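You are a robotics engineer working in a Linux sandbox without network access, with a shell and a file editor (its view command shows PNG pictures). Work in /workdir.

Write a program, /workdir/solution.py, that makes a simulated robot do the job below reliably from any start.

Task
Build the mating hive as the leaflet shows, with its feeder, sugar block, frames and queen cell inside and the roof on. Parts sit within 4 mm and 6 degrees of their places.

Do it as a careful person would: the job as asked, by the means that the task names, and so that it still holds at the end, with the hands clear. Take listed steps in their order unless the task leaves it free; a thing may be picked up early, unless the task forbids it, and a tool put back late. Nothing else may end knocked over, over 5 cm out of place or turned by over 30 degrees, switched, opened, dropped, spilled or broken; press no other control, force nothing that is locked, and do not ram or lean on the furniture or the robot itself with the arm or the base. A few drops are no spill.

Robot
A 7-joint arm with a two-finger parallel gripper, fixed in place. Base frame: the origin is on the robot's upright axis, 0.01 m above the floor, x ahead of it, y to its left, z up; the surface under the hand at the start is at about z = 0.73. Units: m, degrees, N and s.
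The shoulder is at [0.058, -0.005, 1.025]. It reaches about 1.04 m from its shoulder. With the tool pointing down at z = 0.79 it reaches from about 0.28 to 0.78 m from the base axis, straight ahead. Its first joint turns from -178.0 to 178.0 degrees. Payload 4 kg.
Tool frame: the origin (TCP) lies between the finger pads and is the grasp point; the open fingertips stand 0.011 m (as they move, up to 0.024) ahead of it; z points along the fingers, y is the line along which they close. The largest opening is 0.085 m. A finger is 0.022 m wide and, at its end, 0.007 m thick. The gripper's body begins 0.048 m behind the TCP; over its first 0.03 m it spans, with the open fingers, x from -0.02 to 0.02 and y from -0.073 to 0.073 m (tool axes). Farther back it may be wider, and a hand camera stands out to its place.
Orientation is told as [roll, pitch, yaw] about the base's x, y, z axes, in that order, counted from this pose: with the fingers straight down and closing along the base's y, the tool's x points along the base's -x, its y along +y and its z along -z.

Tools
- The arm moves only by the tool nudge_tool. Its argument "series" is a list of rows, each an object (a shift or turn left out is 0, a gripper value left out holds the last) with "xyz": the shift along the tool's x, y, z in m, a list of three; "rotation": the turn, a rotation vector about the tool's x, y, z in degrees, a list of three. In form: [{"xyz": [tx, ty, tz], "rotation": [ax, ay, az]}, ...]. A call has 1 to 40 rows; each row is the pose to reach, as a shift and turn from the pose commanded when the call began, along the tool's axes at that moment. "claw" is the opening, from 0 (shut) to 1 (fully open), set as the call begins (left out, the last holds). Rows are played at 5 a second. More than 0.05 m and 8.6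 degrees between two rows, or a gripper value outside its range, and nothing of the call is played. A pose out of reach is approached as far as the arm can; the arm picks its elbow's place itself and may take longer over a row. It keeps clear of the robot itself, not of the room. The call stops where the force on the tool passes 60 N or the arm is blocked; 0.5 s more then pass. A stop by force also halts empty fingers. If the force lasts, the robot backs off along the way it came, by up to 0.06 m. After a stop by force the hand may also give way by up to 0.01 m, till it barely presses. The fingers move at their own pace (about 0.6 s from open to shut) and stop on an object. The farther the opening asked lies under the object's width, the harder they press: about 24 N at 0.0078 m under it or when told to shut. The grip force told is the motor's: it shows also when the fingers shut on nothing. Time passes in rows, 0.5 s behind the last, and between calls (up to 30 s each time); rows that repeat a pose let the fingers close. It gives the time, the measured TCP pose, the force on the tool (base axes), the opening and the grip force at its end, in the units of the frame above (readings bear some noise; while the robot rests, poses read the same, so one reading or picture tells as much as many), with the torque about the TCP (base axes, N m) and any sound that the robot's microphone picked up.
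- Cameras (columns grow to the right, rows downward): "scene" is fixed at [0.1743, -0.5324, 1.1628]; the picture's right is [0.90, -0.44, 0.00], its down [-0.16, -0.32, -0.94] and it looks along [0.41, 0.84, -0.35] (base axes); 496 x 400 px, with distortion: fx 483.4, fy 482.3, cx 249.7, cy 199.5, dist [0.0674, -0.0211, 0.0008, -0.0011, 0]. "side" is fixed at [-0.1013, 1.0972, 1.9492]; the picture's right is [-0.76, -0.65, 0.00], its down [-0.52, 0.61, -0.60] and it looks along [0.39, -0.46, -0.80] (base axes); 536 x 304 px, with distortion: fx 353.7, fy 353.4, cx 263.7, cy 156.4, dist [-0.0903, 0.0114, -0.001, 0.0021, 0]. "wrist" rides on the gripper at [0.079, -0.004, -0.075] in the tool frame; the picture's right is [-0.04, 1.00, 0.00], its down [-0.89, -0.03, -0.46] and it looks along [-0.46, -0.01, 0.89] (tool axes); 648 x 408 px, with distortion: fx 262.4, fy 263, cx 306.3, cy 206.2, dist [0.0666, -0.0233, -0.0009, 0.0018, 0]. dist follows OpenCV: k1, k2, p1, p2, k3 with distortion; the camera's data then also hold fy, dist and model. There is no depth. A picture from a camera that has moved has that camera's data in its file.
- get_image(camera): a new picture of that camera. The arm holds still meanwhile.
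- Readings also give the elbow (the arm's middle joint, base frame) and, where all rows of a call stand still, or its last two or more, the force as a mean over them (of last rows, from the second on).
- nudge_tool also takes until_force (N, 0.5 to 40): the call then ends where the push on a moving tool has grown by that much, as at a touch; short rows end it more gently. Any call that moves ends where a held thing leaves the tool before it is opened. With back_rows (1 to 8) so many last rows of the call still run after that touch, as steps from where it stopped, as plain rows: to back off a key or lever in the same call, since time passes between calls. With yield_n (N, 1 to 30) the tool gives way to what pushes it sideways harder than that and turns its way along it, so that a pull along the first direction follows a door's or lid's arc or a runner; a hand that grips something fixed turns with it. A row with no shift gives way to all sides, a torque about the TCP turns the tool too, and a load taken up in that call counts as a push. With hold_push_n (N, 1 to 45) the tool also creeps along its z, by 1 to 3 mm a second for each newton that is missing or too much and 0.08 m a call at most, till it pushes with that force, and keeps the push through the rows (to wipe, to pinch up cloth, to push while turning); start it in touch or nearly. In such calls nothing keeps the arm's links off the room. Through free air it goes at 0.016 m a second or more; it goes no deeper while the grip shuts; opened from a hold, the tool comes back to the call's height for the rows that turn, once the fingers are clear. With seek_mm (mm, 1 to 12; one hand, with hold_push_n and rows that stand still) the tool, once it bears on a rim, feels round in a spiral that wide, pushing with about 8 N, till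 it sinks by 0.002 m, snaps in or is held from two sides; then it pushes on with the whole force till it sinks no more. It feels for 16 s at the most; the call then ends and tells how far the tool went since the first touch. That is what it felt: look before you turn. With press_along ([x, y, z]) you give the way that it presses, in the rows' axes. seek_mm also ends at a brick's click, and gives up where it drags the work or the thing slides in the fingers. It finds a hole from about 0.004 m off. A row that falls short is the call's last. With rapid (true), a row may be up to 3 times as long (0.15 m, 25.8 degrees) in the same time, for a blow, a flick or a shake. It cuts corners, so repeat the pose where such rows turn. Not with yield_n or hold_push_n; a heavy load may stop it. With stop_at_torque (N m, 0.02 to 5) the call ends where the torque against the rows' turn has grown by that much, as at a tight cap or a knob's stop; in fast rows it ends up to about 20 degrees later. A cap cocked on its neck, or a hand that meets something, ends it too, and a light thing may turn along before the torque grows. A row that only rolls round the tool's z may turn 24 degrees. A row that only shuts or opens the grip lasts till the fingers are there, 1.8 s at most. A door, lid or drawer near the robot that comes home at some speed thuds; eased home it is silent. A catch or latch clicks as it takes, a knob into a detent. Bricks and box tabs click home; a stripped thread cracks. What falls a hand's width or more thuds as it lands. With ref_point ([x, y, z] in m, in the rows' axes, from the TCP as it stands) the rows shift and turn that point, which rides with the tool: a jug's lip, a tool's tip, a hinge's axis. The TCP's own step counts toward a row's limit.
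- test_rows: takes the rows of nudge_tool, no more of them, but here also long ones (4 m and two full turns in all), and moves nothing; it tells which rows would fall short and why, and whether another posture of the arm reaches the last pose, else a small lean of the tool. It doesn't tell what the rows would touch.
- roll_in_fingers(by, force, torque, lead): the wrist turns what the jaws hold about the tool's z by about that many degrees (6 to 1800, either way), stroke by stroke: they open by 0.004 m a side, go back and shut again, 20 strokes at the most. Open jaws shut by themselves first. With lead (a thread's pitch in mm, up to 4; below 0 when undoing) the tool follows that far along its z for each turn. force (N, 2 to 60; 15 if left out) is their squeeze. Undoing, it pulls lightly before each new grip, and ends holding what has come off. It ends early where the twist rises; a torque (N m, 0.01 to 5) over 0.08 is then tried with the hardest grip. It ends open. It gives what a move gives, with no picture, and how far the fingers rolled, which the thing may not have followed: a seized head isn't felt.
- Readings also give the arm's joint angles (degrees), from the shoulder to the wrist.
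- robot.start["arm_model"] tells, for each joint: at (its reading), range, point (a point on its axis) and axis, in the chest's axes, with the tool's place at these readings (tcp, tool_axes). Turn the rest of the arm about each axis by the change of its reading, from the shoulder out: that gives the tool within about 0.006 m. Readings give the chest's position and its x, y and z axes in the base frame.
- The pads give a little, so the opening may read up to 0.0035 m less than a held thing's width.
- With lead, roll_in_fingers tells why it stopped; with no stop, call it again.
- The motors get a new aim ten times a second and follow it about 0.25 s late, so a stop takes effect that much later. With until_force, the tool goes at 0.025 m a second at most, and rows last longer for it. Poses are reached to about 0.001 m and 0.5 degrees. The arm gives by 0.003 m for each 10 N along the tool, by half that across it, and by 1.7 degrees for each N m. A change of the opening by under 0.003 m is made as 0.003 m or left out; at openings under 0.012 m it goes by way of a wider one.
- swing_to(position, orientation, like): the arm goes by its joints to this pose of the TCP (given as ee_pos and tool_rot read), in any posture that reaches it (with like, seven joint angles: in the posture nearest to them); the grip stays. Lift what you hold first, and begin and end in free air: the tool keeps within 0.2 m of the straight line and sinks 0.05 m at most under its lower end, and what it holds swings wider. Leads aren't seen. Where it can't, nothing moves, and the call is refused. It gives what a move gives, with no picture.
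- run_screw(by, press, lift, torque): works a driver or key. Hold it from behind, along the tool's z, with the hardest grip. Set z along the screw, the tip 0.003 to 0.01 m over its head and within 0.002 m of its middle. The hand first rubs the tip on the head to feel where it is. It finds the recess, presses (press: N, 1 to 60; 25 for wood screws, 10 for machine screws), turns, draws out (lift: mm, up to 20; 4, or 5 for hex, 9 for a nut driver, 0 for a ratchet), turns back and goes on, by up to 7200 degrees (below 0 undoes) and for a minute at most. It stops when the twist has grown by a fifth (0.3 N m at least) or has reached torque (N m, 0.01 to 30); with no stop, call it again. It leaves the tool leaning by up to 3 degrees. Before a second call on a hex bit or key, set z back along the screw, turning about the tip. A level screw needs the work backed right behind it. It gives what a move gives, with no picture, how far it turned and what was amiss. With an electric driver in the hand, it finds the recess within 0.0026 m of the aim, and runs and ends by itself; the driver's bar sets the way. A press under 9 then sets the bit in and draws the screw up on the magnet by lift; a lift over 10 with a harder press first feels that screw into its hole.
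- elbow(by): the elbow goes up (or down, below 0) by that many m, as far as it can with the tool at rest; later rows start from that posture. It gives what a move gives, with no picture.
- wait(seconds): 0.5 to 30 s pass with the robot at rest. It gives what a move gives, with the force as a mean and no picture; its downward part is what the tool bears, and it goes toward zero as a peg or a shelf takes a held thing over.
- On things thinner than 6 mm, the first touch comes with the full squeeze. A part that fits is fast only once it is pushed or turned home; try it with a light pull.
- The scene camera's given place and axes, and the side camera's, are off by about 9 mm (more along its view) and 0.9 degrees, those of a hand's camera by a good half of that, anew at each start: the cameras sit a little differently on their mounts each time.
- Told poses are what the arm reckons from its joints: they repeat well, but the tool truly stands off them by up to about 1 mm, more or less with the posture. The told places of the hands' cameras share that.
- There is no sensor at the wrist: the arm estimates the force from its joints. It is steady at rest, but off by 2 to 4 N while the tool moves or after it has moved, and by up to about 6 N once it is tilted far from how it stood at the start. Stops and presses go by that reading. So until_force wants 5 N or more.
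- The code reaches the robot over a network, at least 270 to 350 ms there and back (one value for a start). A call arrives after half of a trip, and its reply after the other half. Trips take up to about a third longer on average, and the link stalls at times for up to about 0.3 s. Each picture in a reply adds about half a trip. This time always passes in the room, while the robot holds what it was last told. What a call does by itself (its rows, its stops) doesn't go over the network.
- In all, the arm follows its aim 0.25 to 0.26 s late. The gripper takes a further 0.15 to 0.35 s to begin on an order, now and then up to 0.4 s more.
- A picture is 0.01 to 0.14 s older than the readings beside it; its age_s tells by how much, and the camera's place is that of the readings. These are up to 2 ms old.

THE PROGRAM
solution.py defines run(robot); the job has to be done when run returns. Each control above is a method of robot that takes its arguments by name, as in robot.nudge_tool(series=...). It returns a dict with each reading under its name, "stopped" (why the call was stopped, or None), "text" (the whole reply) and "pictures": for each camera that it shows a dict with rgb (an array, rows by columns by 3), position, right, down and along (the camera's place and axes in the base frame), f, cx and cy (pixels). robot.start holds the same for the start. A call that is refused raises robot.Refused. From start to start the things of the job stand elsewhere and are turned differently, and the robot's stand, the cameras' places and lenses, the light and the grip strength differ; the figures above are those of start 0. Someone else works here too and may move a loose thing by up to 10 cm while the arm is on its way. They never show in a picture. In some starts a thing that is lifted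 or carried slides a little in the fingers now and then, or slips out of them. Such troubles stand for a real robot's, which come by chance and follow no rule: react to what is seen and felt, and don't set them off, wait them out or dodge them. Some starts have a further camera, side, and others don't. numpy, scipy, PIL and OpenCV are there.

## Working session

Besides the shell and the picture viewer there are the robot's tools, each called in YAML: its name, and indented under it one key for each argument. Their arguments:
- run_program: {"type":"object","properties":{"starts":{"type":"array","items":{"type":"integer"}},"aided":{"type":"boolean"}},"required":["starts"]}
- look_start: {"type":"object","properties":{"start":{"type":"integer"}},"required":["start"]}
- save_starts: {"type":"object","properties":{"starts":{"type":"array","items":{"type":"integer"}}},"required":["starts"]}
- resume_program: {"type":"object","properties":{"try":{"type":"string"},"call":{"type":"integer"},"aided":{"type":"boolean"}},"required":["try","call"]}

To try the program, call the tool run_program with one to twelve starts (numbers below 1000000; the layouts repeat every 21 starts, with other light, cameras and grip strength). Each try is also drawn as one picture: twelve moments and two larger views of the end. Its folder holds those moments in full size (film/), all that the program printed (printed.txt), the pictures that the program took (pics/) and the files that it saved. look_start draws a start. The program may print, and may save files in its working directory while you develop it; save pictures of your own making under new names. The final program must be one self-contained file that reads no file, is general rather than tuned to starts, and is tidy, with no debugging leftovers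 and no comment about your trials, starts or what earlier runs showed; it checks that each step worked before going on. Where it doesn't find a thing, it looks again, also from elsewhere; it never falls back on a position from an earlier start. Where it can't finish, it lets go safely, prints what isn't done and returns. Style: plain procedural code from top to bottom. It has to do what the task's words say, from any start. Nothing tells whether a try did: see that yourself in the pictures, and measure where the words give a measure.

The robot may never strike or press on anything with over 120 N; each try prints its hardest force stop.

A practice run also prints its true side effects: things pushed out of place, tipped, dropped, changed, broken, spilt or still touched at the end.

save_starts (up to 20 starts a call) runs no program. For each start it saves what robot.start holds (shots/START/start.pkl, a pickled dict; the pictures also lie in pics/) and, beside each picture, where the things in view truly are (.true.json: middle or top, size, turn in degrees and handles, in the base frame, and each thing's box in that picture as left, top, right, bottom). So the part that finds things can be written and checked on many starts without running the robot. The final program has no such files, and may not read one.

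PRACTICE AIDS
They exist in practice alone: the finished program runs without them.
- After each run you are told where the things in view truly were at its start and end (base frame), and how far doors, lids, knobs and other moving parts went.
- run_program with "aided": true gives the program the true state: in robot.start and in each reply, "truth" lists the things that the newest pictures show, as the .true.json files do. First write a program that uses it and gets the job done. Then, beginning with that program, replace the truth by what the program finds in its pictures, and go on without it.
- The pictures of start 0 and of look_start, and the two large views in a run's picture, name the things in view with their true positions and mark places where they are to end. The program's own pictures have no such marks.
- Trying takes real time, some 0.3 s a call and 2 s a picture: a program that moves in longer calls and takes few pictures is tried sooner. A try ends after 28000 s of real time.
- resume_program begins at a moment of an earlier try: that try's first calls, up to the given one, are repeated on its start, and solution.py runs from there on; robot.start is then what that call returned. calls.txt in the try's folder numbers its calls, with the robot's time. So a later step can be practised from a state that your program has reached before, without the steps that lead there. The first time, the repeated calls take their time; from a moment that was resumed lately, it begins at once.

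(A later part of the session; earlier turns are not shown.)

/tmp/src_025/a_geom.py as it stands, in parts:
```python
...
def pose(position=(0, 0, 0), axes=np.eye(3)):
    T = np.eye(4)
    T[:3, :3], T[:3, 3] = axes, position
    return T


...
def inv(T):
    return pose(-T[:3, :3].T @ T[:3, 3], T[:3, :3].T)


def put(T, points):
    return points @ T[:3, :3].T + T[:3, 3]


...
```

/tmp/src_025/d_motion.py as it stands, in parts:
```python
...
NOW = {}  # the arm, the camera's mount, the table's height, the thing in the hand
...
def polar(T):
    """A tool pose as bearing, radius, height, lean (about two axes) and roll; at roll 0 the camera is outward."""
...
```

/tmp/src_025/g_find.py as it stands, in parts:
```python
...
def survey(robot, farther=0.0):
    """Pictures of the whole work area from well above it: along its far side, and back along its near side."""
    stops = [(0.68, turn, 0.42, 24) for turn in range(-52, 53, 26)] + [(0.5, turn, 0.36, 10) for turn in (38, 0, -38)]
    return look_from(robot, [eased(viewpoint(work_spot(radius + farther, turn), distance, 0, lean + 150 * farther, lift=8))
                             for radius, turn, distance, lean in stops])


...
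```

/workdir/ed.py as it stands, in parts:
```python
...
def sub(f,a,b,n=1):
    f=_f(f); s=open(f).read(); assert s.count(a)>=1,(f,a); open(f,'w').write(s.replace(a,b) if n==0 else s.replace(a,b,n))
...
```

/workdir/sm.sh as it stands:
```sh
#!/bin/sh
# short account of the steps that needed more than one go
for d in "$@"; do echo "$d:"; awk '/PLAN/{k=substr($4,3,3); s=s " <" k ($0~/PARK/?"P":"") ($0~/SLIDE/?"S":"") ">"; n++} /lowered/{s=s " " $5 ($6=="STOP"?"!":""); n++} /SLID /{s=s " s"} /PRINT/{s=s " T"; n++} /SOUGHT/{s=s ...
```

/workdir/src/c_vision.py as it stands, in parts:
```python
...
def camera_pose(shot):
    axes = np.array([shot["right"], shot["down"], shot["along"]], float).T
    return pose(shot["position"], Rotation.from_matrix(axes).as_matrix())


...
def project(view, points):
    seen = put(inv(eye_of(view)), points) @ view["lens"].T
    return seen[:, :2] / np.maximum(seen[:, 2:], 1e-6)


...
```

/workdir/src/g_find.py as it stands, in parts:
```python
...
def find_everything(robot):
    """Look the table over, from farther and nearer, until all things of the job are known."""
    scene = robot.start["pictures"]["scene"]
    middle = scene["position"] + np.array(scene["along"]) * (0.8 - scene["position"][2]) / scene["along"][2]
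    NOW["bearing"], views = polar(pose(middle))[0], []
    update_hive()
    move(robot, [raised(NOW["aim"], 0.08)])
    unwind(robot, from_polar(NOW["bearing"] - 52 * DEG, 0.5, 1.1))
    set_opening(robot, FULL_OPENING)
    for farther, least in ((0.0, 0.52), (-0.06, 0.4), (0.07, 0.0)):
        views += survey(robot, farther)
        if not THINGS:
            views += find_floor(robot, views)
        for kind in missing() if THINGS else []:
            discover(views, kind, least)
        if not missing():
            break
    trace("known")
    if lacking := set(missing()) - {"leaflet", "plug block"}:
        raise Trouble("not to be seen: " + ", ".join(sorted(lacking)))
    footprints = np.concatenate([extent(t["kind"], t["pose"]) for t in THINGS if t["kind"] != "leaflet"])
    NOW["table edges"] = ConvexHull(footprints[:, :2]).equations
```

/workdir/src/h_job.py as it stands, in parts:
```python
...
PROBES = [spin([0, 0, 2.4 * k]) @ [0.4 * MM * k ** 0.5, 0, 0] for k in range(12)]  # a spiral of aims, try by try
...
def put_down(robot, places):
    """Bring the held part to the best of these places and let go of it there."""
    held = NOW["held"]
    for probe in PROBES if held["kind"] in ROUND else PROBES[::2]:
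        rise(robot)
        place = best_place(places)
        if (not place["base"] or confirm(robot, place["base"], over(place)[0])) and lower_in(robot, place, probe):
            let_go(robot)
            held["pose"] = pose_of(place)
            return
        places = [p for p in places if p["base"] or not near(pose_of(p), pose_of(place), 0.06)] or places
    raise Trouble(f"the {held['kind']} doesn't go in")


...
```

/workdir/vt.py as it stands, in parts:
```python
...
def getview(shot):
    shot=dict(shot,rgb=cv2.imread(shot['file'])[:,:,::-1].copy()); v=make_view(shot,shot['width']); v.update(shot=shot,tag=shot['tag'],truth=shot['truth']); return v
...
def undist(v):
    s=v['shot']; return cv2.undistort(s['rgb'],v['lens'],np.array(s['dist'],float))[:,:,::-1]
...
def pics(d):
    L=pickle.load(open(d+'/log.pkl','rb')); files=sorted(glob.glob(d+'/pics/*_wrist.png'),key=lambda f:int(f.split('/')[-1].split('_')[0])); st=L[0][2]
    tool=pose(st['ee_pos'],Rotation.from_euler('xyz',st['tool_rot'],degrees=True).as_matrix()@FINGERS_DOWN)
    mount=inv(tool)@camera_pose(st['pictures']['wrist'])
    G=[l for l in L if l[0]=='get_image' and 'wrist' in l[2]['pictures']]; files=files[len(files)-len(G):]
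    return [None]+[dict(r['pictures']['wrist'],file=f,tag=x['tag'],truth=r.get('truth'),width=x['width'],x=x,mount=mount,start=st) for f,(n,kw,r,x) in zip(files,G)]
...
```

```bash
cd /workdir && python - <<'E'
from ed import *
sub('g','''    NOW["bearing"], views = polar(pose(middle))[0], []''','''    NOW["bearing"] = polar(pose(middle))[0]''')
sub('g','''    for farther, least in ((0.0, 0.52), (-0.06, 0.4), (0.07, 0.0)):
        views += survey(robot, farther)''','''    for farther, least in ((0.0, 0.52), (-0.06, 0.45), (0.07, 0.4), (0.0, 0.0)):
        views = survey(robot, farther)''')
sub('h','else PROBES[::2]:','else PROBES[:6:2]:')
E
cat mk.sh; sed -n 297,428p src/c_vision.py; grep -c trace src/*.py; grep -h "KNOWN" runs/025*/trace.txt | cut -c1-150
```

```text
#!/bin/sh
cd /workdir; cat src/*.py "$@" > solution.py; python -m py_compile solution.py && wc -l solution.py

def on_level(view, pixels, z):
    """Where the rays through these pixels meet the level plane at height z."""
    eye = eye_of(view)
    rays = np.c_[pixels, np.ones(len(pixels))] @ np.linalg.inv(view["lens"]).T @ eye[:3, :3].T
    return eye[:3, 3] + rays * ((z - eye[2, 3]) / np.minimum(rays[:, 2], -1e-3))[:, None]


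def level_edges(view, colour, z, origin, count):
    """Maps of the plane at height z, one for each heading: how near a border of this colour faces that way."""
    maps = np.zeros((HEADINGS, count, count), np.uint16)
    normal = np.c_[np.cos(view["angles"]), np.sin(view["angles"])]
    for side in (1, -1):
        ours = look_up(view["colours"][colour], view["pixels"] - 1.8 * side * normal)
        pixels, out = view["pixels"][ours], side * normal[ours]
        points = on_level(view, pixels, z)
        along = on_level(view, pixels + out @ [[0, 1], [-1, 0]], z) - points
        heading = (np.arctan2(along[:, 1], along[:, 0]) / (2 * np.pi) + 0.25) * HEADINGS
        cells = np.rint((points[:, :2] - origin) / CELL)
        keep = ((cells >= 0) & (cells < count)).all(1)
        for offset in (0, 1):
            maps[(np.floor(heading[keep]).astype(int) + offset) % HEADINGS, *cells[keep].astype(int).T] = 1
    return np.array([m + cv2.dilate(m, np.ones((3, 3))) + cv2.dilate(m, np.ones((5, 5))) for m in maps])


def search(views, kind, rest, within, count):
    """The likeliest poses of a thing that lies like `rest`, with any yaw and within a square around it."""
    edges = outline(kind)
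    top, outward = top_edges(edges, rest)
    index = np.flatnonzero(top & (np.abs(edges["along"] @ rest[2, :3]) < 0.1))
    index = index[~hidden(SHAPES[kind], rest, rest[:3, 3] + 50 * UP, put(rest, edges["point"][index]) + MM * UP)]
    index = index[::1 + len(index) // 110]
    points, heading = edges["point"][index] @ rest[:3, :3].T, np.arctan2(outward[index, 1], outward[index, 0])
    radius = size(points[:, :2]).max()
    half, rim = int(within / CELL), int(radius / CELL) + 2
    levels = [(colour, round(z / CELL) * CELL) for colour, z in zip(edges["colour"][index], points[:, 2])]
    maps = {level: sum(level_edges(view, level[0], rest[2, 3] + level[1], rest[:2, 3] - (half + rim) * CELL,
                                   2 * (half + rim) + 1) for view in views) for level in set(levels)}
    turns = symmetries(kind, rest)
    yaws = np.arange(0, 2 * np.pi / turns, min(1.5 * CELL / radius, 12 * DEG))
    best = np.zeros((2, 2 * half + 1, 2 * half + 1), np.uint16)
    best_yaw = np.zeros(best.shape)
    for yaw in yaws:
        cells = np.rint(points @ spin([0, 0, yaw]).T / CELL).astype(int) + rim
        ways = np.rint((heading + yaw) / (2 * np.pi) * HEADINGS).astype(int) % HEADINGS
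        score = np.zeros(best.shape[1:], np.uint16)
        for level, way, (i, j, _) in zip(levels, ways, cells):
            score += maps[level][way][i:i + len(score), j:j + len(score)]
        side = int(yaw >= np.pi)
        best_yaw[side][score > best[side]] = yaw
        np.maximum(best[side], score, out=best[side])
    found, apart = [], max(5, rim // 5)
    for _ in range(count):
        side, i, j = np.unravel_index(np.argmax(best), best.shape)
        step = np.array([(i - half) * CELL, (j - half) * CELL, 0, 0, 0, best_yaw[side, i, j]])
        found.append((best[side, i, j] / (3 * len(index)), nudged(rest, step)))
        best[side, max(i - apart, 0):i + apart + 1, max(j - apart, 0):j + apart + 1] = 0
    return found


def symmetries(kind, T):
    """In how many yaws a thing that lies like T looks the same."""
    if kind in ROUND:
        return 36 if T[2, 2] > 0.9 else 1
    return 2 if kind not in ONE_WAY and T[2, 2] > 0.9 else 1


def unexplained(view, things):
    """A view without the edges that belong to these things."""
    sights = [sight(view, thing["kind"], thing["pose"], things) for thing in things]
    keys = view["tree"].data
    keep = cKDTree(np.concatenate([edge_keys(s["pixels"], s["angle"]) for s in sights])).query(keys)[0] > 2
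    return dict(view, pixels=view["pixels"][keep], angles=view["angles"][keep], tree=cKDTree(keys[keep]))


def border_maps(view, colour, blur):
    """Maps of a picture, one for each heading: how clearly a border of this colour faces that way."""
    maps = np.zeros((HEADINGS, *view["valid"].shape), np.float32)
    for angles in (view["angles"], view["angles"] + np.pi):
        ours = look_up(view["colours"][colour], view["pixels"] - 1.8 * np.c_[np.cos(angles), np.sin(angles)])
        u, v = np.rint(view["pixels"][ours]).astype(int).T
        apart = angles[ours] - np.arange(HEADINGS)[:, None] * 2 * np.pi / HEADINGS
        maps[:, v, u] += np.exp((np.cos(apart) - 1) / (0.02 + 0.003 * blur))
    maps = np.array([cv2.GaussianBlur(m, (0, 0), blur) for m in maps]) * np.float32(2.5 * blur)
    return np.minimum(maps, 0.8) / (1 + 4 * maps.mean(0)) * view["valid"]


def agreement(views, maps, edges, places, axes):
    """For many poses at once, how well these edge points lie on the borders in the views' maps."""
    total = 0
    for view, layers in zip(views, maps):
        toward = ((eye_of(view)[:3, 3] - places)[:, None] @ axes).astype(np.float32) - edges["point"]
        camera = (view["lens"] @ eye_of(view)[:3, :3].T @ axes).astype(np.float32)
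        u, v, depth = (camera @ -toward.swapaxes(1, 2)).swapaxes(0, 1)
        u, v = u / np.maximum(depth, 0.01), v / np.maximum(depth, 0.01)
        du, dv, deeper = (camera @ np.cross(edges["a"], edges["b"]).T).swapaxes(0, 1)
        a, b = (np.einsum("ijk,jk->ij", toward, edges[face]) for face in "ab")
        heading = np.arctan2(dv - v * deeper, du - u * deeper) / (2 * np.pi) + np.where(a > b, 0.25, 0.75)
        v, u = (np.clip(x + 0.5, 0, limit - 1).astype(int) for x, limit in zip((v, u), layers.shape[2:]))
        hits = layers[edges["layer"], np.rint(heading * HEADINGS).astype(int) % HEADINGS, v, u]
        total = total + (hits * (np.maximum(a, b) > 0)).mean(1)
    return total


def search_leaning(views, kind, spot, within):
    """The likeliest poses of a thing that lies at any angle around a spot on the table.

    Of many random poses, fewer and fewer are bettered by smaller and smaller random steps."""
    random, edges, middle = np.random.default_rng(), outline(kind), middle_of(kind)
    index = np.flatnonzero((edges["colour"] != "") & ~edges["inner"])
    index, ends = index[np.linspace(0, len(index) - 1, 64).astype(int)], extent(kind) - middle
    colours, layer = np.unique(edges["colour"][index], return_inverse=True)
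    edges = dict({name: edges[name][index].astype(np.float32) for name in ("point", "a", "b")}, layer=layer)
    edges["point"] -= middle
    axes = Rotation.random(300000).as_matrix()
    heights = 0.13 * random.random(len(axes)) ** 4 - (axes[:, 2] @ ends.T).min(1)
    places = spot + np.c_[random.normal(0, within / 2.5, (len(axes), 2)), heights]
    for blur, rounds, keep in ((12, 0, 6000), (12, 15, 1500), (6, 40, 300), (3, 100, 40), (1.5, 150, 40)):
        maps = [np.array([border_maps(view, colour, blur) for colour in colours]) for view in views]
        best = np.concatenate([agreement(views, maps, edges, places[k:k + 2000], axes[k:k + 2000])
                               for k in range(0, len(axes), 2000)])
        for _ in range(rounds):
            steps = random.normal(0, blur * MM, (len(axes), 6)) * random.random((len(axes), 1))
            turned = Rotation.from_rotvec(steps[:, 3:] * 1.5 / size(ends).max()).as_matrix() @ axes
            moved = places + steps[:, :3]
            moved[:, 2] = np.maximum(moved[:, 2], spot[2] - 2 * MM - (turned[:, 2] @ ends.T).min(1))
            score = agreement(views, maps, edges, moved, turned)
            better = score > best
            places[better], axes[better], best[better] = moved[better], turned[better], score[better]
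        order = np.argsort(-best)[:keep]
        places, axes = places[order], axes[order]
    return [pose(*pair) @ pose(-middle) for pair in zip(places, axes)]
src/a_geom.py:0
src/b_models.py:0
src/c_vision.py:0
src/d_motion.py:0
src/e_plan.py:0
src/f_look.py:4
src/g_find.py:6
src/h_job.py:12
  32   85.8 KNOWN 18 []
  31   86.0 KNOWN 18 []
  31   91.5 KNOWN 18 []
  33   86.9 KNOWN 18 []
  32   85.7 KNOWN 18 []
  32   85.0 KNOWN 18 []
  33   90.0 KNOWN 18 [] excluder [-0.4 -0.7 -0.2  2.0]
  91  315.9 KNOWN 0 ['roof', 'cover', 'leaflet', 'stand', 'side wall', 'side wall', 'entrance wall', 'end wall', 'feeder', 'sugar block', 'plug block'
  31   81.5 KNOWN 18 []
  30   77.2 KNOWN 18 []
  32   87.7 KNOWN 18 [] excluder [0.6 0.9 0.2 2.3]
  32   85.9 KNOWN 18 []
```

```bash
cd /workdir && cat > final.sh <<'E'
#!/bin/sh
cd /workdir; cat src/*.py | grep -v -E '^\s*trace\(' > solution.py; python -m py_compile solution.py && wc -l solution.py; grep -n trace solution.py; awk 'length>120{print FILENAME": "FNR": "length}' solution.py; python -m pyflakes solution.py 2>&1 | head
E
chmod +x final.sh; ./final.sh; ./mk.sh dev.py
```

```text
1902 solution.py
solution.py: 505: 124
solution.py: 890: 121
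solution.py: 1376: 123
python3.13: No module named pyflakes
2002 solution.py
```

run_program:
  starts: [130,129,142,143,144,145,146,147,148,149,150,151]
  aided: true

```text
start 130: the program ran to its end; ended at 1059 s after 461 calls; force stops 0; side effects: none; picture: runs/026_start130/film.png
truly, at the start (base frame, m): hive floor middle [0.623, 0.014, 0.807], turned -82.0 degrees; notched hive wall middle [0.536, 0.375, 0.804], turned 151.0 degrees; notched hive wall middle [0.539, 0.429, 0.804], turned 144.0 degrees; entrance wall middle [0.458, 0.32, 0.804], turned 147.0 degrees; end wall middle [0.392, 0.364, 0.804], turned 147.0 degrees; comb frame middle [0.425, 0.342, 0.798], turned 147.0 degrees; comb frame middle [0.492, 0.298, 0.798], turned 147.0 degrees; comb frame middle [0.559, 0.254, 0.798], turned 147.0 degrees; queen excluder middle [0.525, 0.276, 0.798], turned 147.0 degrees; hive feeder middle [0.512, -0.075, 0.775], turned 4.0 degrees; sugar block middle [0.727, 0.078, 0.782], turned -161.0 degrees; inner cover middle [0.518, -0.255, 0.757], turned 109.0 degrees; queen cell middle [0.449, -0.011, 0.767], turned -16.0 degrees; feed hole bung middle [0.438, 0.068, 0.784], turned 13.0 degrees; hive roof middle [0.763, -0.28, 0.779], turned 119.0 degrees; plug block middle [0.42, 0.068, 0.763], turned -2.0 degrees
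truly, at the end (base frame, m): hive floor middle [0.623, 0.013, 0.807], turned -82.0 degrees; notched hive wall middle [0.566, -0.012, 0.812], turned -82.0 degrees; notched hive wall middle [0.685, 0.006, 0.812], turned -82.0 degrees; entrance wall middle [0.61, 0.101, 0.812], turned 98.0 degrees; end wall middle [0.64, -0.107, 0.812], turned 98.0 degrees; comb frame middle [0.615, 0.071, 0.818], turned 98.0 degrees; comb frame middle [0.624, 0.0, 0.818], turned 98.0 degrees; comb frame middle [0.62, 0.036, 0.818], turned 98.0 degrees; queen excluder middle [0.629, -0.031, 0.818], turned 98.0 degrees; hive feeder middle [0.637, -0.077, 0.791], turned 98.0 degrees; sugar block middle [0.635, -0.077, 0.802], turned 98.0 degrees; inner cover middle [0.624, -0.002, 0.873], turned -82.0 degrees; queen cell middle [0.616, 0.053, 0.861], turned -7.0 degrees; feed hole bung middle [0.635, -0.074, 0.872], turned -40.0 degrees; hive roof middle [0.625, -0.003, 0.887], turned -82.0 degrees; plug block middle [0.42, 0.068, 0.763], turned -2.0 degrees
feeder: the way to the feeder isn't as it was; trying again
feeder: something had been moved; trying again
The hive is built.
real 1402 cpu 172 pictures 142 sim 1058

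start 129: the program ran to its end; ended at 1052 s after 456 calls; force stops 0; side effects: none; picture: runs/026_start129/film.png
truly, at the start (base frame, m): hive floor middle [0.639, 0.014, 0.794], turned -60.0 degrees; notched hive wall middle [0.63, 0.367, 0.791], turned 103.0 degrees; notched hive wall middle [0.673, 0.377, 0.791], turned 103.0 degrees; entrance wall middle [0.5, 0.439, 0.791], turned 103.0 degrees; end wall middle [0.518, 0.362, 0.791], turned 103.0 degrees; comb frame middle [0.509, 0.4, 0.785], turned 103.0 degrees; comb frame middle [0.527, 0.323, 0.785], turned 103.0 degrees; comb frame middle [0.545, 0.245, 0.785], turned 103.0 degrees; queen excluder middle [0.536, 0.284, 0.785], turned -79.0 degrees; hive feeder middle [0.443, -0.123, 0.762], turned -177.0 degrees; sugar block middle [0.448, 0.095, 0.769], turned 127.0 degrees; inner cover middle [0.518, -0.338, 0.744], turned 93.0 degrees; queen cell middle [0.436, -0.039, 0.754], turned -87.0 degrees; feed hole bung middle [0.516, -0.082, 0.771], turned -136.0 degrees; hive roof middle [0.706, -0.298, 0.765], turned -79.0 degrees; plug block middle [0.508, -0.066, 0.75], turned -65.0 degrees
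truly, at the end (base frame, m): hive floor middle [0.639, 0.015, 0.794], turned -60.0 degrees; notched hive wall middle [0.699, 0.031, 0.799], turned -60.0 degrees; notched hive wall middle [0.594, -0.029, 0.799], turned -60.0 degrees; entrance wall middle [0.595, 0.092, 0.799], turned 120.0 degrees; end wall middle [0.7, -0.091, 0.799], turned 120.0 degrees; comb frame middle [0.61, 0.067, 0.805], turned 120.0 degrees; comb frame middle [0.646, 0.005, 0.805], turned 120.0 degrees; comb frame middle [0.628, 0.035, 0.805], turned 120.0 degrees; queen excluder middle [0.662, -0.024, 0.805], turned -60.0 degrees; hive feeder middle [0.685, -0.065, 0.778], turned -60.0 degrees; sugar block middle [0.685, -0.065, 0.789], turned 120.0 degrees; inner cover middle [0.647, 0.0, 0.86], turned -60.0 degrees; queen cell middle [0.618, 0.05, 0.848], turned -115.0 degrees; feed hole bung middle [0.683, -0.062, 0.859], turned 164.0 degrees; hive roof middle [0.648, 0.0, 0.873], turned 120.0 degrees; leaflet middle [0.889, 0.17, 0.866], turned -83.0 degrees
The hive is built.
real 1408 cpu 173 pictures 140 sim 1052

start 142: the program ran to its end; ended at 1009 s after 444 calls; force stops 0; side effects: none; picture: runs/026_start142/film.png
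truly, at the start (base frame, m): hive floor middle [0.628, -0.073, 0.803], turned -68.0 degrees; notched hive wall middle [0.577, 0.243, 0.8], turned 95.0 degrees; notched hive wall middle [0.622, 0.248, 0.8], turned 95.0 degrees; entrance wall middle [0.466, 0.253, 0.8], turned 95.0 degrees; end wall middle [0.459, 0.333, 0.8], turned -85.0 degrees; comb frame middle [0.462, 0.293, 0.794], turned 95.0 degrees; comb frame middle [0.47, 0.213, 0.794], turned 95.0 degrees; comb frame middle [0.477, 0.133, 0.794], turned 95.0 degrees; queen excluder middle [0.474, 0.173, 0.794], turned -86.0 degrees; hive feeder middle [0.763, -0.007, 0.771], turned -132.0 degrees; sugar block middle [0.484, -0.179, 0.778], turned -5.0 degrees; inner cover middle [0.584, -0.472, 0.753], turned -78.0 degrees; queen cell middle [0.847, -0.179, 0.763], turned -112.0 degrees; feed hole bung middle [0.745, 0.112, 0.78], turned -112.0 degrees; hive roof middle [0.751, -0.433, 0.774], turned -84.0 degrees; hive parts stand middle [0.518, 0.238, 0.757], turned -85.0 degrees
truly, at the end (base frame, m): hive floor middle [0.629, -0.073, 0.803], turned -68.0 degrees; notched hive wall middle [0.578, -0.109, 0.808], turned -68.0 degrees; notched hive wall middle [0.69, -0.064, 0.808], turned -68.0 degrees; entrance wall middle [0.596, 0.011, 0.808], turned 112.0 degrees; end wall middle [0.674, -0.185, 0.808], turned 112.0 degrees; comb frame middle [0.607, -0.017, 0.814], turned 112.0 degrees; comb frame middle [0.621, -0.05, 0.814], turned 112.0 degrees; comb frame middle [0.633, -0.083, 0.814], turned 112.0 degrees; queen excluder middle [0.645, -0.113, 0.814], turned -68.0 degrees; hive feeder middle [0.664, -0.158, 0.787], turned -68.0 degrees; sugar block middle [0.664, -0.157, 0.798],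 turned -68.0 degrees; inner cover middle [0.636, -0.087, 0.869], turned -68.0 degrees; queen cell middle [0.614, -0.034, 0.857], turned 180.0 degrees; feed hole bung middle [0.663, -0.154, 0.868], turned 180.0 degrees; hive roof middle [0.635, -0.087, 0.883], turned -68.0 degrees; plug block middle [0.758, 0.125, 0.759], turned -134.0 degrees
The hive is built.
real 1378 cpu 178 pictures 139 sim 1008

start 143: the program ran to its end; ended at 1019 s after 452 calls; force stops 0; side effects: none; picture: runs/026_start143/film.png
truly, at the start (base frame, m): hive floor middle [0.578, -0.234, 0.809], turned -111.0 degrees; notched hive wall middle [0.686, 0.109, 0.806], turned 93.0 degrees; notched hive wall middle [0.731, 0.112, 0.806], turned 93.0 degrees; entrance wall middle [0.572, 0.204, 0.806], turned -87.0 degrees; end wall middle [0.576, 0.124, 0.806], turned -87.0 degrees; comb frame middle [0.574, 0.164, 0.799], turned 93.0 degrees; comb frame middle [0.577, 0.084, 0.799], turned 93.0 degrees; comb frame middle [0.581, 0.004, 0.799], turned 93.0 degrees; queen excluder middle [0.579, 0.044, 0.799], turned -86.0 degrees; hive feeder middle [0.454, -0.17, 0.777], turned 141.0 degrees; sugar block middle [0.728, -0.294, 0.784], turned -128.0 degrees; inner cover middle [0.388, -0.444, 0.759], turned -113.0 degrees; queen cell middle [0.494, -0.088, 0.769], turned 101.0 degrees; feed hole bung middle [0.431, -0.038, 0.786], turned 152.0 degrees; hive roof middle [0.573, -0.537, 0.78], turned -110.0 degrees; plug block middle [0.428, -0.056, 0.765], turned 78.0 degrees
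truly, at the end (base frame, m): hive floor middle [0.578, -0.234, 0.809], turned -111.0 degrees; notched hive wall middle [0.629, -0.27, 0.814], turned -111.0 degrees; notched hive wall middle [0.516, -0.227, 0.814], turned -111.0 degrees; entrance wall middle [0.611, -0.151, 0.814], turned -111.0 degrees; end wall middle [0.535, -0.347, 0.814], turned -111.0 degrees; comb frame middle [0.599, -0.178, 0.819], turned 69.0 degrees; comb frame middle [0.586, -0.212, 0.819], turned 69.0 degrees; comb frame middle [0.575, -0.245, 0.819], turned 69.0 degrees; queen excluder middle [0.563, -0.274, 0.819], turned -111.0 degrees; hive feeder middle [0.546, -0.319, 0.793], turned -111.0 degrees; sugar block middle [0.546, -0.32, 0.804], turned -111.0 degrees; inner cover middle [0.574, -0.249, 0.875], turned -111.0 degrees; queen cell middle [0.594, -0.196, 0.863], turned -10.0 degrees; feed hole bung middle [0.548, -0.316, 0.874], turned 41.0 degrees; hive roof middle [0.572, -0.249, 0.888], turned -111.0 degrees; plug block middle [0.428, -0.056, 0.765], turned 78.0 degrees
side wall: something had been moved; trying again
side wall: something had been moved; trying again
The hive is built.
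real 1327 cpu 165 pictures 141 sim 1019

start 144: the program ran to its end; ended at 1111 s after 482 calls; force stops 0; side effects: none; picture: runs/026_start144/film.png
truly, at the start (base frame, m): hive floor middle [0.644, 0.051, 0.808], turned -166.0 degrees; notched hive wall middle [0.658, 0.45, 0.805], turned 107.0 degrees; notched hive wall middle [0.726, 0.46, 0.805], turned 108.0 degrees; entrance wall middle [0.536, 0.502, 0.805], turned 109.0 degrees; end wall middle [0.572, 0.43, 0.805], turned -72.0 degrees; comb frame middle [0.56, 0.468, 0.799], turned 108.0 degrees; comb frame middle [0.585, 0.392, 0.799], turned 108.0 degrees; comb frame middle [0.61, 0.316, 0.799], turned 108.0 degrees; queen excluder middle [0.598, 0.354, 0.799], turned 108.0 degrees; hive feeder middle [0.417, -0.005, 0.776], turned 178.0 degrees; sugar block middle [0.381, 0.268, 0.783], turned 8.0 degrees; inner cover middle [0.496, -0.212, 0.758], turned 109.0 degrees; queen cell middle [0.594, -0.097, 0.768], turned 47.0 degrees; feed hole bung middle [0.412, 0.177, 0.785], turned -75.0 degrees; hive roof middle [0.694, -0.228, 0.779], turned -93.0 degrees; plug block middle [0.422, 0.162, 0.764], turned 123.0 degrees
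truly, at the end (base frame, m): hive floor middle [0.645, 0.051, 0.808], turned -166.0 degrees; notched hive wall middle [0.644, -0.011, 0.813], turned -166.0 degrees; notched hive wall middle [0.614, 0.106, 0.813], turned -166.0 degrees; entrance wall middle [0.732, 0.074, 0.813], turned 14.0 degrees; end wall middle [0.528, 0.022, 0.813], turned 14.0 degrees; comb frame middle [0.633, 0.049, 0.819], turned 14.0 degrees; comb frame middle [0.702, 0.066, 0.819], turned 14.0 degrees; comb frame middle [0.667, 0.057, 0.819], turned 14.0 degrees; queen excluder middle [0.602, 0.041, 0.819], turned 14.0 degrees; hive feeder middle [0.557, 0.029, 0.792], turned 14.0 degrees; sugar block middle [0.557, 0.029, 0.803], turned -165.0 degrees; inner cover middle [0.63, 0.048, 0.874], turned -166.0 degrees; queen cell middle [0.685, 0.062, 0.862], turned -179.0 degrees; feed hole bung middle [0.561, 0.03, 0.873], turned 118.0 degrees; hive roof middle [0.629, 0.048, 0.887], turned -166.0 degrees; plug block middle [0.422, 0.162, 0.764], turned 123.0 degrees
end wall: stopped in row 7: the held thing left the tool; the commanded pose is now the measured one; trying again
frame: stopped in row 9: the held thing left the tool; the commanded pose is now the measured one; trying again
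The hive is built.
real 1456 cpu 206 pictures 152 sim 1110

start 145: the program ran to its end; ended at 1083 s after 475 calls; force stops 0; side effects: none; picture: runs/026_start145/film.png
truly, at the start (base frame, m): hive floor middle [0.74, -0.093, 0.807], turned 99.0 degrees; notched hive wall middle [0.815, 0.205, 0.804], turned 87.0 degrees; notched hive wall middle [0.86, 0.203, 0.804], turned 87.0 degrees; entrance wall middle [0.71, 0.311, 0.804], turned 87.0 degrees; end wall middle [0.706, 0.231, 0.804], turned 87.0 degrees; comb frame middle [0.708, 0.271, 0.798], turned 87.0 degrees; comb frame middle [0.704, 0.191, 0.798], turned 87.0 degrees; comb frame middle [0.7, 0.111, 0.798], turned 87.0 degrees; queen excluder middle [0.702, 0.151, 0.798], turned 87.0 degrees; hive feeder middle [0.597, -0.063, 0.775], turned -39.0 degrees; sugar block middle [0.564, 0.095, 0.782], turned -70.0 degrees; inner cover middle [0.483, -0.421, 0.757], turned -99.0 degrees; queen cell middle [0.453, -0.257, 0.767], turned -64.0 degrees; feed hole bung middle [0.546, -0.277, 0.784], turned 21.0 degrees; hive roof middle [0.714, -0.393, 0.778], turned -83.0 degrees
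truly, at the end (base frame, m): hive floor middle [0.74, -0.093, 0.807], turned 98.0 degrees; notched hive wall middle [0.797, -0.067, 0.812], turned 98.0 degrees; notched hive wall middle [0.678, -0.085, 0.812], turned 98.0 degrees; entrance wall middle [0.754, -0.18, 0.812], turned 98.0 degrees; end wall middle [0.722, 0.026, 0.812], turned 98.0 degrees; comb frame middle [0.749, -0.151, 0.818], turned 99.0 degrees; comb frame middle [0.744, -0.114, 0.818], turned 99.0 degrees; comb frame middle [0.739, -0.079, 0.818], turned 99.0 degrees; queen excluder middle [0.734, -0.048, 0.818], turned 99.0 degrees; hive feeder middle [0.728, -0.002, 0.791], turned 98.0 degrees; sugar block middle [0.727, -0.002, 0.802], turned -82.0 degrees; inner cover middle [0.738, -0.076, 0.873], turned 98.0 degrees; queen cell middle [0.746, -0.132, 0.861], turned -19.0 degrees; feed hole bung middle [0.728, -0.005, 0.872], turned 119.0 degrees; hive roof middle [0.737, -0.077, 0.886], turned -82.0 degrees; hive parts stand middle [0.755, 0.208, 0.761], turned -93.0 degrees
side wall: stopped in row 15: the held thing left the tool; the commanded pose is now the measured one; trying again
The hive is built.
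real 1455 cpu 190 pictures 150 sim 1082

start 146: the program ran to its end; ended at 1241 s after 549 calls; force stops 0; side effects: none; picture: runs/026_start146/film.png
truly, at the start (base frame, m): hive floor middle [0.619, -0.239, 0.808], turned -110.0 degrees; notched hive wall middle [0.753, 0.071, 0.805], turned 89.0 degrees; notched hive wall middle [0.798, 0.07, 0.805], turned 89.0 degrees; entrance wall middle [0.644, 0.094, 0.805], turned 89.0 degrees; end wall middle [0.646, 0.174, 0.805], turned 89.0 degrees; comb frame middle [0.645, 0.134, 0.798], turned 89.0 degrees; comb frame middle [0.643, 0.054, 0.798], turned 89.0 degrees; comb frame middle [0.641, -0.026, 0.798], turned 89.0 degrees; queen excluder middle [0.642, 0.014, 0.798], turned 89.0 degrees; hive feeder middle [0.418, -0.274, 0.776], turned -15.0 degrees; sugar block middle [0.453, -0.049, 0.783], turned -19.0 degrees; inner cover middle [0.416, -0.514, 0.758], turned -130.0 degrees; queen cell middle [0.734, -0.264, 0.768], turned -117.0 degrees; feed hole bung middle [0.507, -0.152, 0.785], turned -37.0 degrees; hive roof middle [0.644, -0.616, 0.779], turned -108.0 degrees; plug block middle [0.51, -0.135, 0.764], turned -100.0 degrees
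truly, at the end (base frame, m): hive floor middle [0.619, -0.238, 0.808], turned -110.0 degrees; notched hive wall middle [0.67, -0.274, 0.813], turned -110.0 degrees; notched hive wall middle [0.557, -0.232, 0.813], turned -110.0 degrees; entrance wall middle [0.65, -0.154, 0.813], turned 70.0 degrees; end wall middle [0.577, -0.352, 0.813], turned 70.0 degrees; comb frame middle [0.639, -0.183, 0.818], turned 70.0 degrees; comb frame middle [0.626, -0.217, 0.818], turned 70.0 degrees; comb frame middle [0.614, -0.25, 0.818], turned -110.0 degrees; queen excluder middle [0.604, -0.279, 0.818], turned 70.0 degrees; hive feeder middle [0.588, -0.324, 0.792], turned -110.0 degrees; sugar block middle [0.587, -0.324, 0.803], turned -110.0 degrees; inner cover middle [0.613, -0.254, 0.874], turned -110.0 degrees; queen cell middle [0.633, -0.2, 0.862], turned 13.0 degrees; feed hole bung middle [0.589, -0.322, 0.873], turned -149.0 degrees; hive roof middle [0.612, -0.253, 0.887], turned -110.0 degrees; plug block middle [0.51, -0.135, 0.764], turned -100.0 degrees
frame: stopped in row 5: the held thing left the tool; the commanded pose is now the measured one; trying again
frame: something had been moved; trying again
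The hive is built.
real 1549 cpu 201 pictures 169 sim 1240

start 147: the program ran to its end; ended at 1019 s after 449 calls; force stops 0; side effects: none; picture: runs/026_start147/film.png
truly, at the start (base frame, m): hive floor middle [0.53, 0.476, 0.791], turned -89.0 degrees; notched hive wall middle [0.728, 0.09, 0.788], turned 114.0 degrees; notched hive wall middle [0.769, 0.108, 0.788], turned 114.0 degrees; entrance wall middle [0.619, 0.063, 0.788], turned 114.0 degrees; end wall middle [0.586, 0.136, 0.788], turned 114.0 degrees; comb frame middle [0.603, 0.099, 0.782], turned 114.0 degrees; comb frame middle [0.636, 0.026, 0.782], turned 114.0 degrees; comb frame middle [0.668, -0.047, 0.782], turned 114.0 degrees; queen excluder middle [0.652, -0.01, 0.782], turned 114.0 degrees; hive feeder middle [0.347, 0.539, 0.759], turned -75.0 degrees; sugar block middle [0.662, 0.258, 0.766], turned 103.0 degrees; inner cover middle [0.399, -0.005, 0.741], turned -77.0 degrees; queen cell middle [0.325, 0.349, 0.751], turned -125.0 degrees; feed hole bung middle [0.359, 0.241, 0.768], turned 13.0 degrees; hive roof middle [0.425, 0.788, 0.763], turned -142.0 degrees; plug block middle [0.364, 0.259, 0.747], turned -105.0 degrees
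truly, at the end (base frame, m): hive floor middle [0.53, 0.476, 0.791], turned -89.0 degrees; notched hive wall middle [0.59, 0.461, 0.796], turned -89.0 degrees; notched hive wall middle [0.47, 0.459, 0.796], turned -89.0 degrees; entrance wall middle [0.528, 0.564, 0.796], turned 91.0 degrees; end wall middle [0.532, 0.355, 0.796], turned 91.0 degrees; comb frame middle [0.528, 0.535, 0.802], turned 91.0 degrees; comb frame middle [0.53, 0.463, 0.802], turned 91.0 degrees; comb frame middle [0.529, 0.499, 0.802], turned 91.0 degrees; queen excluder middle [0.531, 0.432, 0.802], turned 91.0 degrees; hive feeder middle [0.531, 0.385, 0.775], turned 91.0 degrees; sugar block middle [0.531, 0.385, 0.786], turned 91.0 degrees; inner cover middle [0.529, 0.46, 0.857], turned -89.0 degrees; queen cell middle [0.528, 0.517, 0.845], turned -34.0 degrees; feed hole bung middle [0.531, 0.388, 0.856], turned -76.0 degrees; hive roof middle [0.53, 0.46, 0.871], turned -89.0 degrees; plug block middle [0.364, 0.259, 0.747], turned -105.0 degrees
The hive is built.
real 1394 cpu 171 pictures 139 sim 1019

start 148: the program ran to its end; ended at 1075 s after 470 calls; force stops 0; side effects: none; picture: runs/026_start148/film.png
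truly, at the start (base frame, m): hive floor middle [0.661, -0.024, 0.793], turned 46.0 degrees; notched hive wall middle [0.737, 0.261, 0.79], turned 70.0 degrees; notched hive wall middle [0.779, 0.246, 0.79], turned 70.0 degrees; entrance wall middle [0.64, 0.318, 0.79], turned 70.0 degrees; end wall middle [0.668, 0.393, 0.79], turned 70.0 degrees; comb frame middle [0.654, 0.356, 0.784], turned 70.0 degrees; comb frame middle [0.626, 0.281, 0.784], turned 70.0 degrees; comb frame middle [0.599, 0.206, 0.784], turned 70.0 degrees; queen excluder middle [0.613, 0.243, 0.784], turned 70.0 degrees; hive feeder middle [0.432, -0.117, 0.761], turned -146.0 degrees; sugar block middle [0.498, 0.152, 0.768], turned 157.0 degrees; inner cover middle [0.465, -0.305, 0.743], turned -79.0 degrees; queen cell middle [0.389, 0.097, 0.753], turned -112.0 degrees; feed hole bung middle [0.428, 0.013, 0.77], turned -57.0 degrees; hive roof middle [0.686, -0.321, 0.764], turned -178.0 degrees; plug block middle [0.429, 0.031, 0.749], turned -93.0 degrees
truly, at the end (base frame, m): hive floor middle [0.661, -0.023, 0.793], turned 46.0 degrees; notched hive wall middle [0.715, -0.054, 0.798], turned 46.0 degrees; notched hive wall middle [0.629, 0.03, 0.798], turned 46.0 degrees; entrance wall middle [0.599, -0.088, 0.798], turned 46.0 degrees; end wall middle [0.746, 0.064, 0.798], turned 46.0 degrees; comb frame middle [0.669, -0.015, 0.804], turned 46.0 degrees; comb frame middle [0.62, -0.066, 0.804], turned -134.0 degrees; comb frame middle [0.645, -0.04, 0.804], turned 46.0 degrees; queen excluder middle [0.692, 0.008, 0.804], turned -134.0 degrees; hive feeder middle [0.726, 0.043, 0.777], turned -134.0 degrees; sugar block middle [0.727, 0.043, 0.788], turned -134.0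 degrees; inner cover middle [0.672, -0.012, 0.859], turned 46.0 degrees; queen cell middle [0.632, -0.053, 0.847], turned -157.0 degrees; feed hole bung middle [0.723, 0.04, 0.858], turned -165.0 degrees; hive roof middle [0.673, -0.012, 0.872], turned -134.0 degrees; hive parts stand middle [0.68, 0.282, 0.747], turned -110.0 degrees
frame: stopped in row 6: the held thing left the tool; the commanded pose is now the measured one; trying again
The hive is built.
real 1468 cpu 200 pictures 145 sim 1075

start 149: the program ran to its end; ended at 1055 s after 471 calls; force stops 0; side effects: none; picture: runs/026_start149/film.png
truly, at the start (base frame, m): hive floor middle [0.652, -0.083, 0.805], turned 83.0 degrees; notched hive wall middle [0.717, 0.19, 0.802], turned 83.0 degrees; notched hive wall middle [0.762, 0.184, 0.802], turned -96.0 degrees; entrance wall middle [0.611, 0.223, 0.802], turned 83.0 degrees; end wall middle [0.621, 0.302, 0.802], turned 83.0 degrees; comb frame middle [0.616, 0.263, 0.796], turned 83.0 degrees; comb frame middle [0.606, 0.183, 0.796], turned 83.0 degrees; comb frame middle [0.596, 0.104, 0.796], turned 83.0 degrees; queen excluder middle [0.601, 0.144, 0.796], turned -99.0 degrees; hive feeder middle [0.472, -0.057, 0.773], turned -103.0 degrees; sugar block middle [0.411, -0.135, 0.78], turned -2.0 degrees; inner cover middle [0.48, -0.406, 0.755], turned 92.0 degrees; queen cell middle [0.447, 0.046, 0.765], turned -39.0 degrees; feed hole bung middle [0.491, -0.254, 0.782], turned -103.0 degrees; hive roof middle [0.67, -0.463, 0.776], turned -81.0 degrees; hive parts stand middle [0.658, 0.197, 0.759], turned -97.0 degrees
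truly, at the end (base frame, m): hive floor middle [0.652, -0.084, 0.805], turned 83.0 degrees; notched hive wall middle [0.714, -0.076, 0.81], turned 83.0 degrees; notched hive wall middle [0.595, -0.061, 0.81], turned 83.0 degrees; entrance wall middle [0.641, -0.172, 0.81], turned 83.0 degrees; end wall middle [0.668, 0.037, 0.81], turned 83.0 degrees; comb frame middle [0.646, -0.143, 0.816], turned 83.0 degrees; comb frame middle [0.65, -0.107, 0.816], turned 82.0 degrees; comb frame middle [0.655, -0.072, 0.816], turned 83.0 degrees; queen excluder middle [0.658, -0.041, 0.816], turned -98.0 degrees; hive feeder middle [0.665, 0.007, 0.789], turned -97.0 degrees; sugar block middle [0.664, 0.007, 0.8], turned -98.0 degrees; inner cover middle [0.654, -0.069, 0.871], turned 83.0 degrees; queen cell middle [0.647, -0.126, 0.859], turned 73.0 degrees; feed hole bung middle [0.664, 0.003, 0.87], turned -21.0 degrees; hive roof middle [0.655, -0.069, 0.884], turned -97.0 degrees; plug block middle [0.488, -0.236, 0.761], turned -83.0 degrees
The hive is built.
real 1421 cpu 171 pictures 147 sim 1054

start 150: the program ran to its end; ended at 1028 s after 464 calls; force stops 0; side effects: none; picture: runs/026_start150/film.png
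truly, at the start (base frame, m): hive floor middle [0.639, 0.014, 0.794], turned -60.0 degrees; notched hive wall middle [0.63, 0.367, 0.791], turned 103.0 degrees; notched hive wall middle [0.673, 0.377, 0.791], turned 103.0 degrees; entrance wall middle [0.5, 0.439, 0.791], turned 103.0 degrees; end wall middle [0.518, 0.362, 0.791], turned 103.0 degrees; comb frame middle [0.509, 0.4, 0.785], turned 103.0 degrees; comb frame middle [0.527, 0.323, 0.785], turned 103.0 degrees; comb frame middle [0.545, 0.245, 0.785], turned 103.0 degrees; queen excluder middle [0.536, 0.284, 0.785], turned -79.0 degrees; hive feeder middle [0.443, -0.123, 0.762], turned -177.0 degrees; sugar block middle [0.448, 0.095, 0.769], turned 127.0 degrees; inner cover middle [0.518, -0.338, 0.744], turned 93.0 degrees; queen cell middle [0.436, -0.039, 0.754], turned -87.0 degrees; feed hole bung middle [0.516, -0.082, 0.771], turned -136.0 degrees; hive roof middle [0.706, -0.298, 0.765], turned -79.0 degrees; plug block middle [0.508, -0.066, 0.75], turned -65.0 degrees
truly, at the end (base frame, m): hive floor middle [0.639, 0.014, 0.794], turned -60.0 degrees; notched hive wall middle [0.699, 0.031, 0.799], turned -60.0 degrees; notched hive wall middle [0.594, -0.029, 0.799], turned -60.0 degrees; entrance wall middle [0.594, 0.091, 0.799], turned 120.0 degrees; end wall middle [0.7, -0.09, 0.799], turned -60.0 degrees; comb frame middle [0.61, 0.066, 0.805], turned 120.0 degrees; comb frame middle [0.645, 0.004, 0.805], turned 120.0 degrees; comb frame middle [0.627, 0.034, 0.805], turned 120.0 degrees; queen excluder middle [0.661, -0.024, 0.805], turned -60.0 degrees; hive feeder middle [0.685, -0.065, 0.778], turned -60.0 degrees; sugar block middle [0.685, -0.066, 0.789], turned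 120.0 degrees; inner cover middle [0.646, 0.0, 0.86], turned -60.0 degrees; queen cell middle [0.617, 0.049, 0.848], turned 62.0 degrees; feed hole bung middle [0.683, -0.062, 0.859], turned 164.0 degrees; hive roof middle [0.647, 0.0, 0.873], turned 120.0 degrees; leaflet middle [0.889, 0.17, 0.866], turned -83.0 degrees
The hive is built.
real 1394 cpu 168 pictures 143 sim 1027

start 151: the program ran to its end; ended at 1023 s after 439 calls; force stops 0; side effects: none; picture: runs/026_start151/film.png
truly, at the start (base frame, m): hive floor middle [0.623, 0.014, 0.807], turned -82.0 degrees; notched hive wall middle [0.536, 0.375, 0.804], turned 151.0 degrees; notched hive wall middle [0.539, 0.429, 0.804], turned 144.0 degrees; entrance wall middle [0.458, 0.32, 0.804], turned 147.0 degrees; end wall middle [0.392, 0.364, 0.804], turned 147.0 degrees; comb frame middle [0.425, 0.342, 0.798], turned 147.0 degrees; comb frame middle [0.492, 0.298, 0.798], turned 147.0 degrees; comb frame middle [0.558, 0.254, 0.798], turned 147.0 degrees; queen excluder middle [0.525, 0.276, 0.798], turned 147.0 degrees; hive feeder middle [0.512, -0.075, 0.775], turned 4.0 degrees; sugar block middle [0.727, 0.079, 0.782], turned -161.0 degrees; inner cover middle [0.518, -0.255, 0.757], turned 109.0 degrees; queen cell middle [0.449, -0.011, 0.767], turned -16.0 degrees; feed hole bung middle [0.438, 0.068, 0.784], turned 13.0 degrees; hive roof middle [0.763, -0.28, 0.779], turned 119.0 degrees; hive parts stand middle [0.503, 0.351, 0.761], turned -33.0 degrees
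truly, at the end (base frame, m): hive floor middle [0.623, 0.014, 0.807], turned -82.0 degrees; notched hive wall middle [0.566, -0.01, 0.812], turned -82.0 degrees; notched hive wall middle [0.685, 0.007, 0.812], turned -82.0 degrees; entrance wall middle [0.609, 0.102, 0.812], turned 98.0 degrees; end wall middle [0.641, -0.106, 0.812], turned 98.0 degrees; comb frame middle [0.615, 0.072, 0.818], turned 98.0 degrees; comb frame middle [0.62, 0.037, 0.818], turned 98.0 degrees; comb frame middle [0.625, 0.002, 0.818], turned 98.0 degrees; queen excluder middle [0.629, -0.029, 0.818], turned 98.0 degrees; hive feeder middle [0.638, -0.077, 0.791], turned 99.0 degrees; sugar block middle [0.637, -0.077, 0.802], turned 98.0 degrees; inner cover middle [0.626, -0.003, 0.873], turned -82.0 degrees; queen cell middle [0.617, 0.054, 0.861], turned 114.0 degrees; feed hole bung middle [0.637, -0.074, 0.872], turned -38.0 degrees; hive roof middle [0.626, -0.003, 0.887], turned -82.0 degrees; plug block middle [0.42, 0.068, 0.763], turned -2.0 degrees
The hive is built.
real 1381 cpu 170 pictures 138 sim 1022
```

```bash
cd /workdir; cp -r src /tmp/src_026; ./sm.sh runs/026* | cut -c1-200; python fin.py runs/026*; grep -h -E "SOUGHT|neighbour|PRINT" runs/026_start{130,143,146}/trace.txt | cut -c1-200
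```

```text
runs/026_start129:
runs/026_start130:
  71  <fee> T <fee> T <fee> 3.3 1.4
runs/026_start142:
runs/026_start143:
  187  <sid> T <sid> T <sid> 86.0 0.6
runs/026_start144:
  138  <end> T SK <end> 86.3 1.3
  329  <fra> T SK <fra> 75.5 -0.5
runs/026_start145:
  230  <sid> T SK <sid> 86.7 -0.0
  442  <que> 14.9 6.5! 15.1 0.3
runs/026_start146:
  240  <sidP> 86.9 0.7 <sid> 86.0 -1.0
  312  <fra> T SK <fra> 75.7 -0.0
  396  <fraP> 1.8 0.3 <fraP> 23.0! 10.3 1.8! <fra> T <fra> 76.3 0.6
runs/026_start147:
runs/026_start148:
  312  <fra> T SK <fra> 77.0 0.1
runs/026_start149:
  303  <fra> s 76.8 76.8! 76.2 0.5
  440  <que> 15.0 8.1! 15.4 s 1.0
runs/026_start150:
  430  <que> 14.5 6.2! 15.5 0.0
runs/026_start151:
  39  137.7 PRINT feeder: the way to the feeder isn't as it was; trying again
  43  143.4 PRINT feeder: something had been moved; trying again
 461 1058.3 PRINT The hive is built.
 153  376.7 PRINT side wall: something had been moved; trying again
 156  385.0 PRINT side wall: something had been moved; trying again
 452 1018.9 PRINT The hive is built.
 277  626.2 PRINT frame: stopped in row 5: the held thing left the tool; the commanded pose is now the measured one; trying again
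 286  644.0 SOUGHT frame 0.91/369/1.00 [   4.5   44.6   13.4  -36.3  -98.4 -142.2] tilt 73 L true [(array([ -21.2, -122.8,   42.6]), 0), (array([-18.2, 114.2,  22.6]), 0), (array([-4.2, -1.8, -2.4]), 
 369  859.1 PRINT frame: something had been moved; trying again
 549 1240.2 PRINT The hive is built.
```

```bash
cd /workdir && ls v | head -50; ls -la v/*leaf* 2>/dev/null
```

```text
67.png
69.png
72.png
73.png
a.png
b.png
c.png
lay1.png
lay2.png
```

View /workdir/runs/026_start147/film.png

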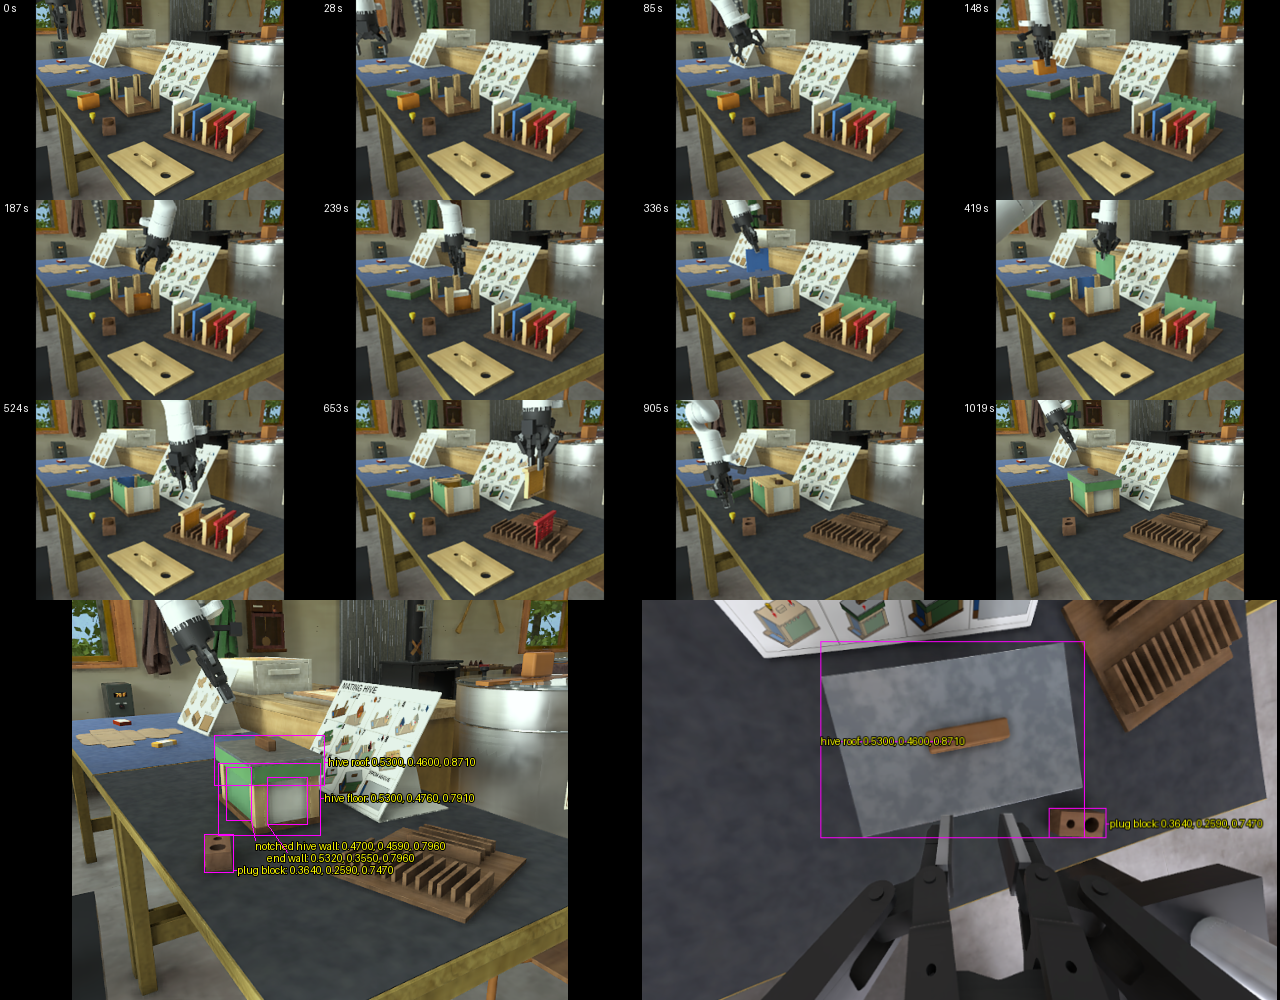

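```bash
cd /workdir && cat > lf.py <<'E'
from vt import *
ims=[]
for d in sys.argv[1:]:
    P=pics(d); acc=0; wsum=1e-9
    u,w=np.meshgrid(np.linspace(-0.21,0.21,840),np.linspace(0.1485,-0.1485,594)); pts=np.c_[u.ravel(),w.ravel(),0*u.ravel()]
    T=[t for t in P[-1]['x']['things'] if t['kind']=='leaflet'][0]['pose']; NOW['eye fix']=P[-1]['x']['fix']; W=put(T,pts); best=[]
    for s in P[1:]:
        e=camera_pose(s)@NOW['eye fix']; c=put(inv(e),W[::997]); px=c[:,:2]/c[:,2:]*s['f']+[s['cx'],s['cy']]
        ok=(c[:,2]>0)&(px[:,0]>0)&(px[:,0]<648)&(px[:,1]>0)&((px[:,1]<250)|(abs(px[:,0]-320)>200)&(px[:,1]<400))
        if not any(t['held'] for t in s['x']['things']) and ok.mean()>0.3: best.append((ok.mean()**4*ConvexHull(px[ok]).volume,s))
    s=max(best,key=lambda b:b[0])[1]; v=getview(s); px=project(v,W).astype(np.float32).reshape(594,840,2)
    ims.append(cv2.remap(undist(v),px[...,0],px[...,1],cv2.INTER_CUBIC))
cv2.imwrite('v/a.png',np.vstack([np.hstack(ims[:2]),np.hstack(ims[2:4])]))
E
python lf.py runs/026_start{142,144,147,150}
```

```text
(no output)
```

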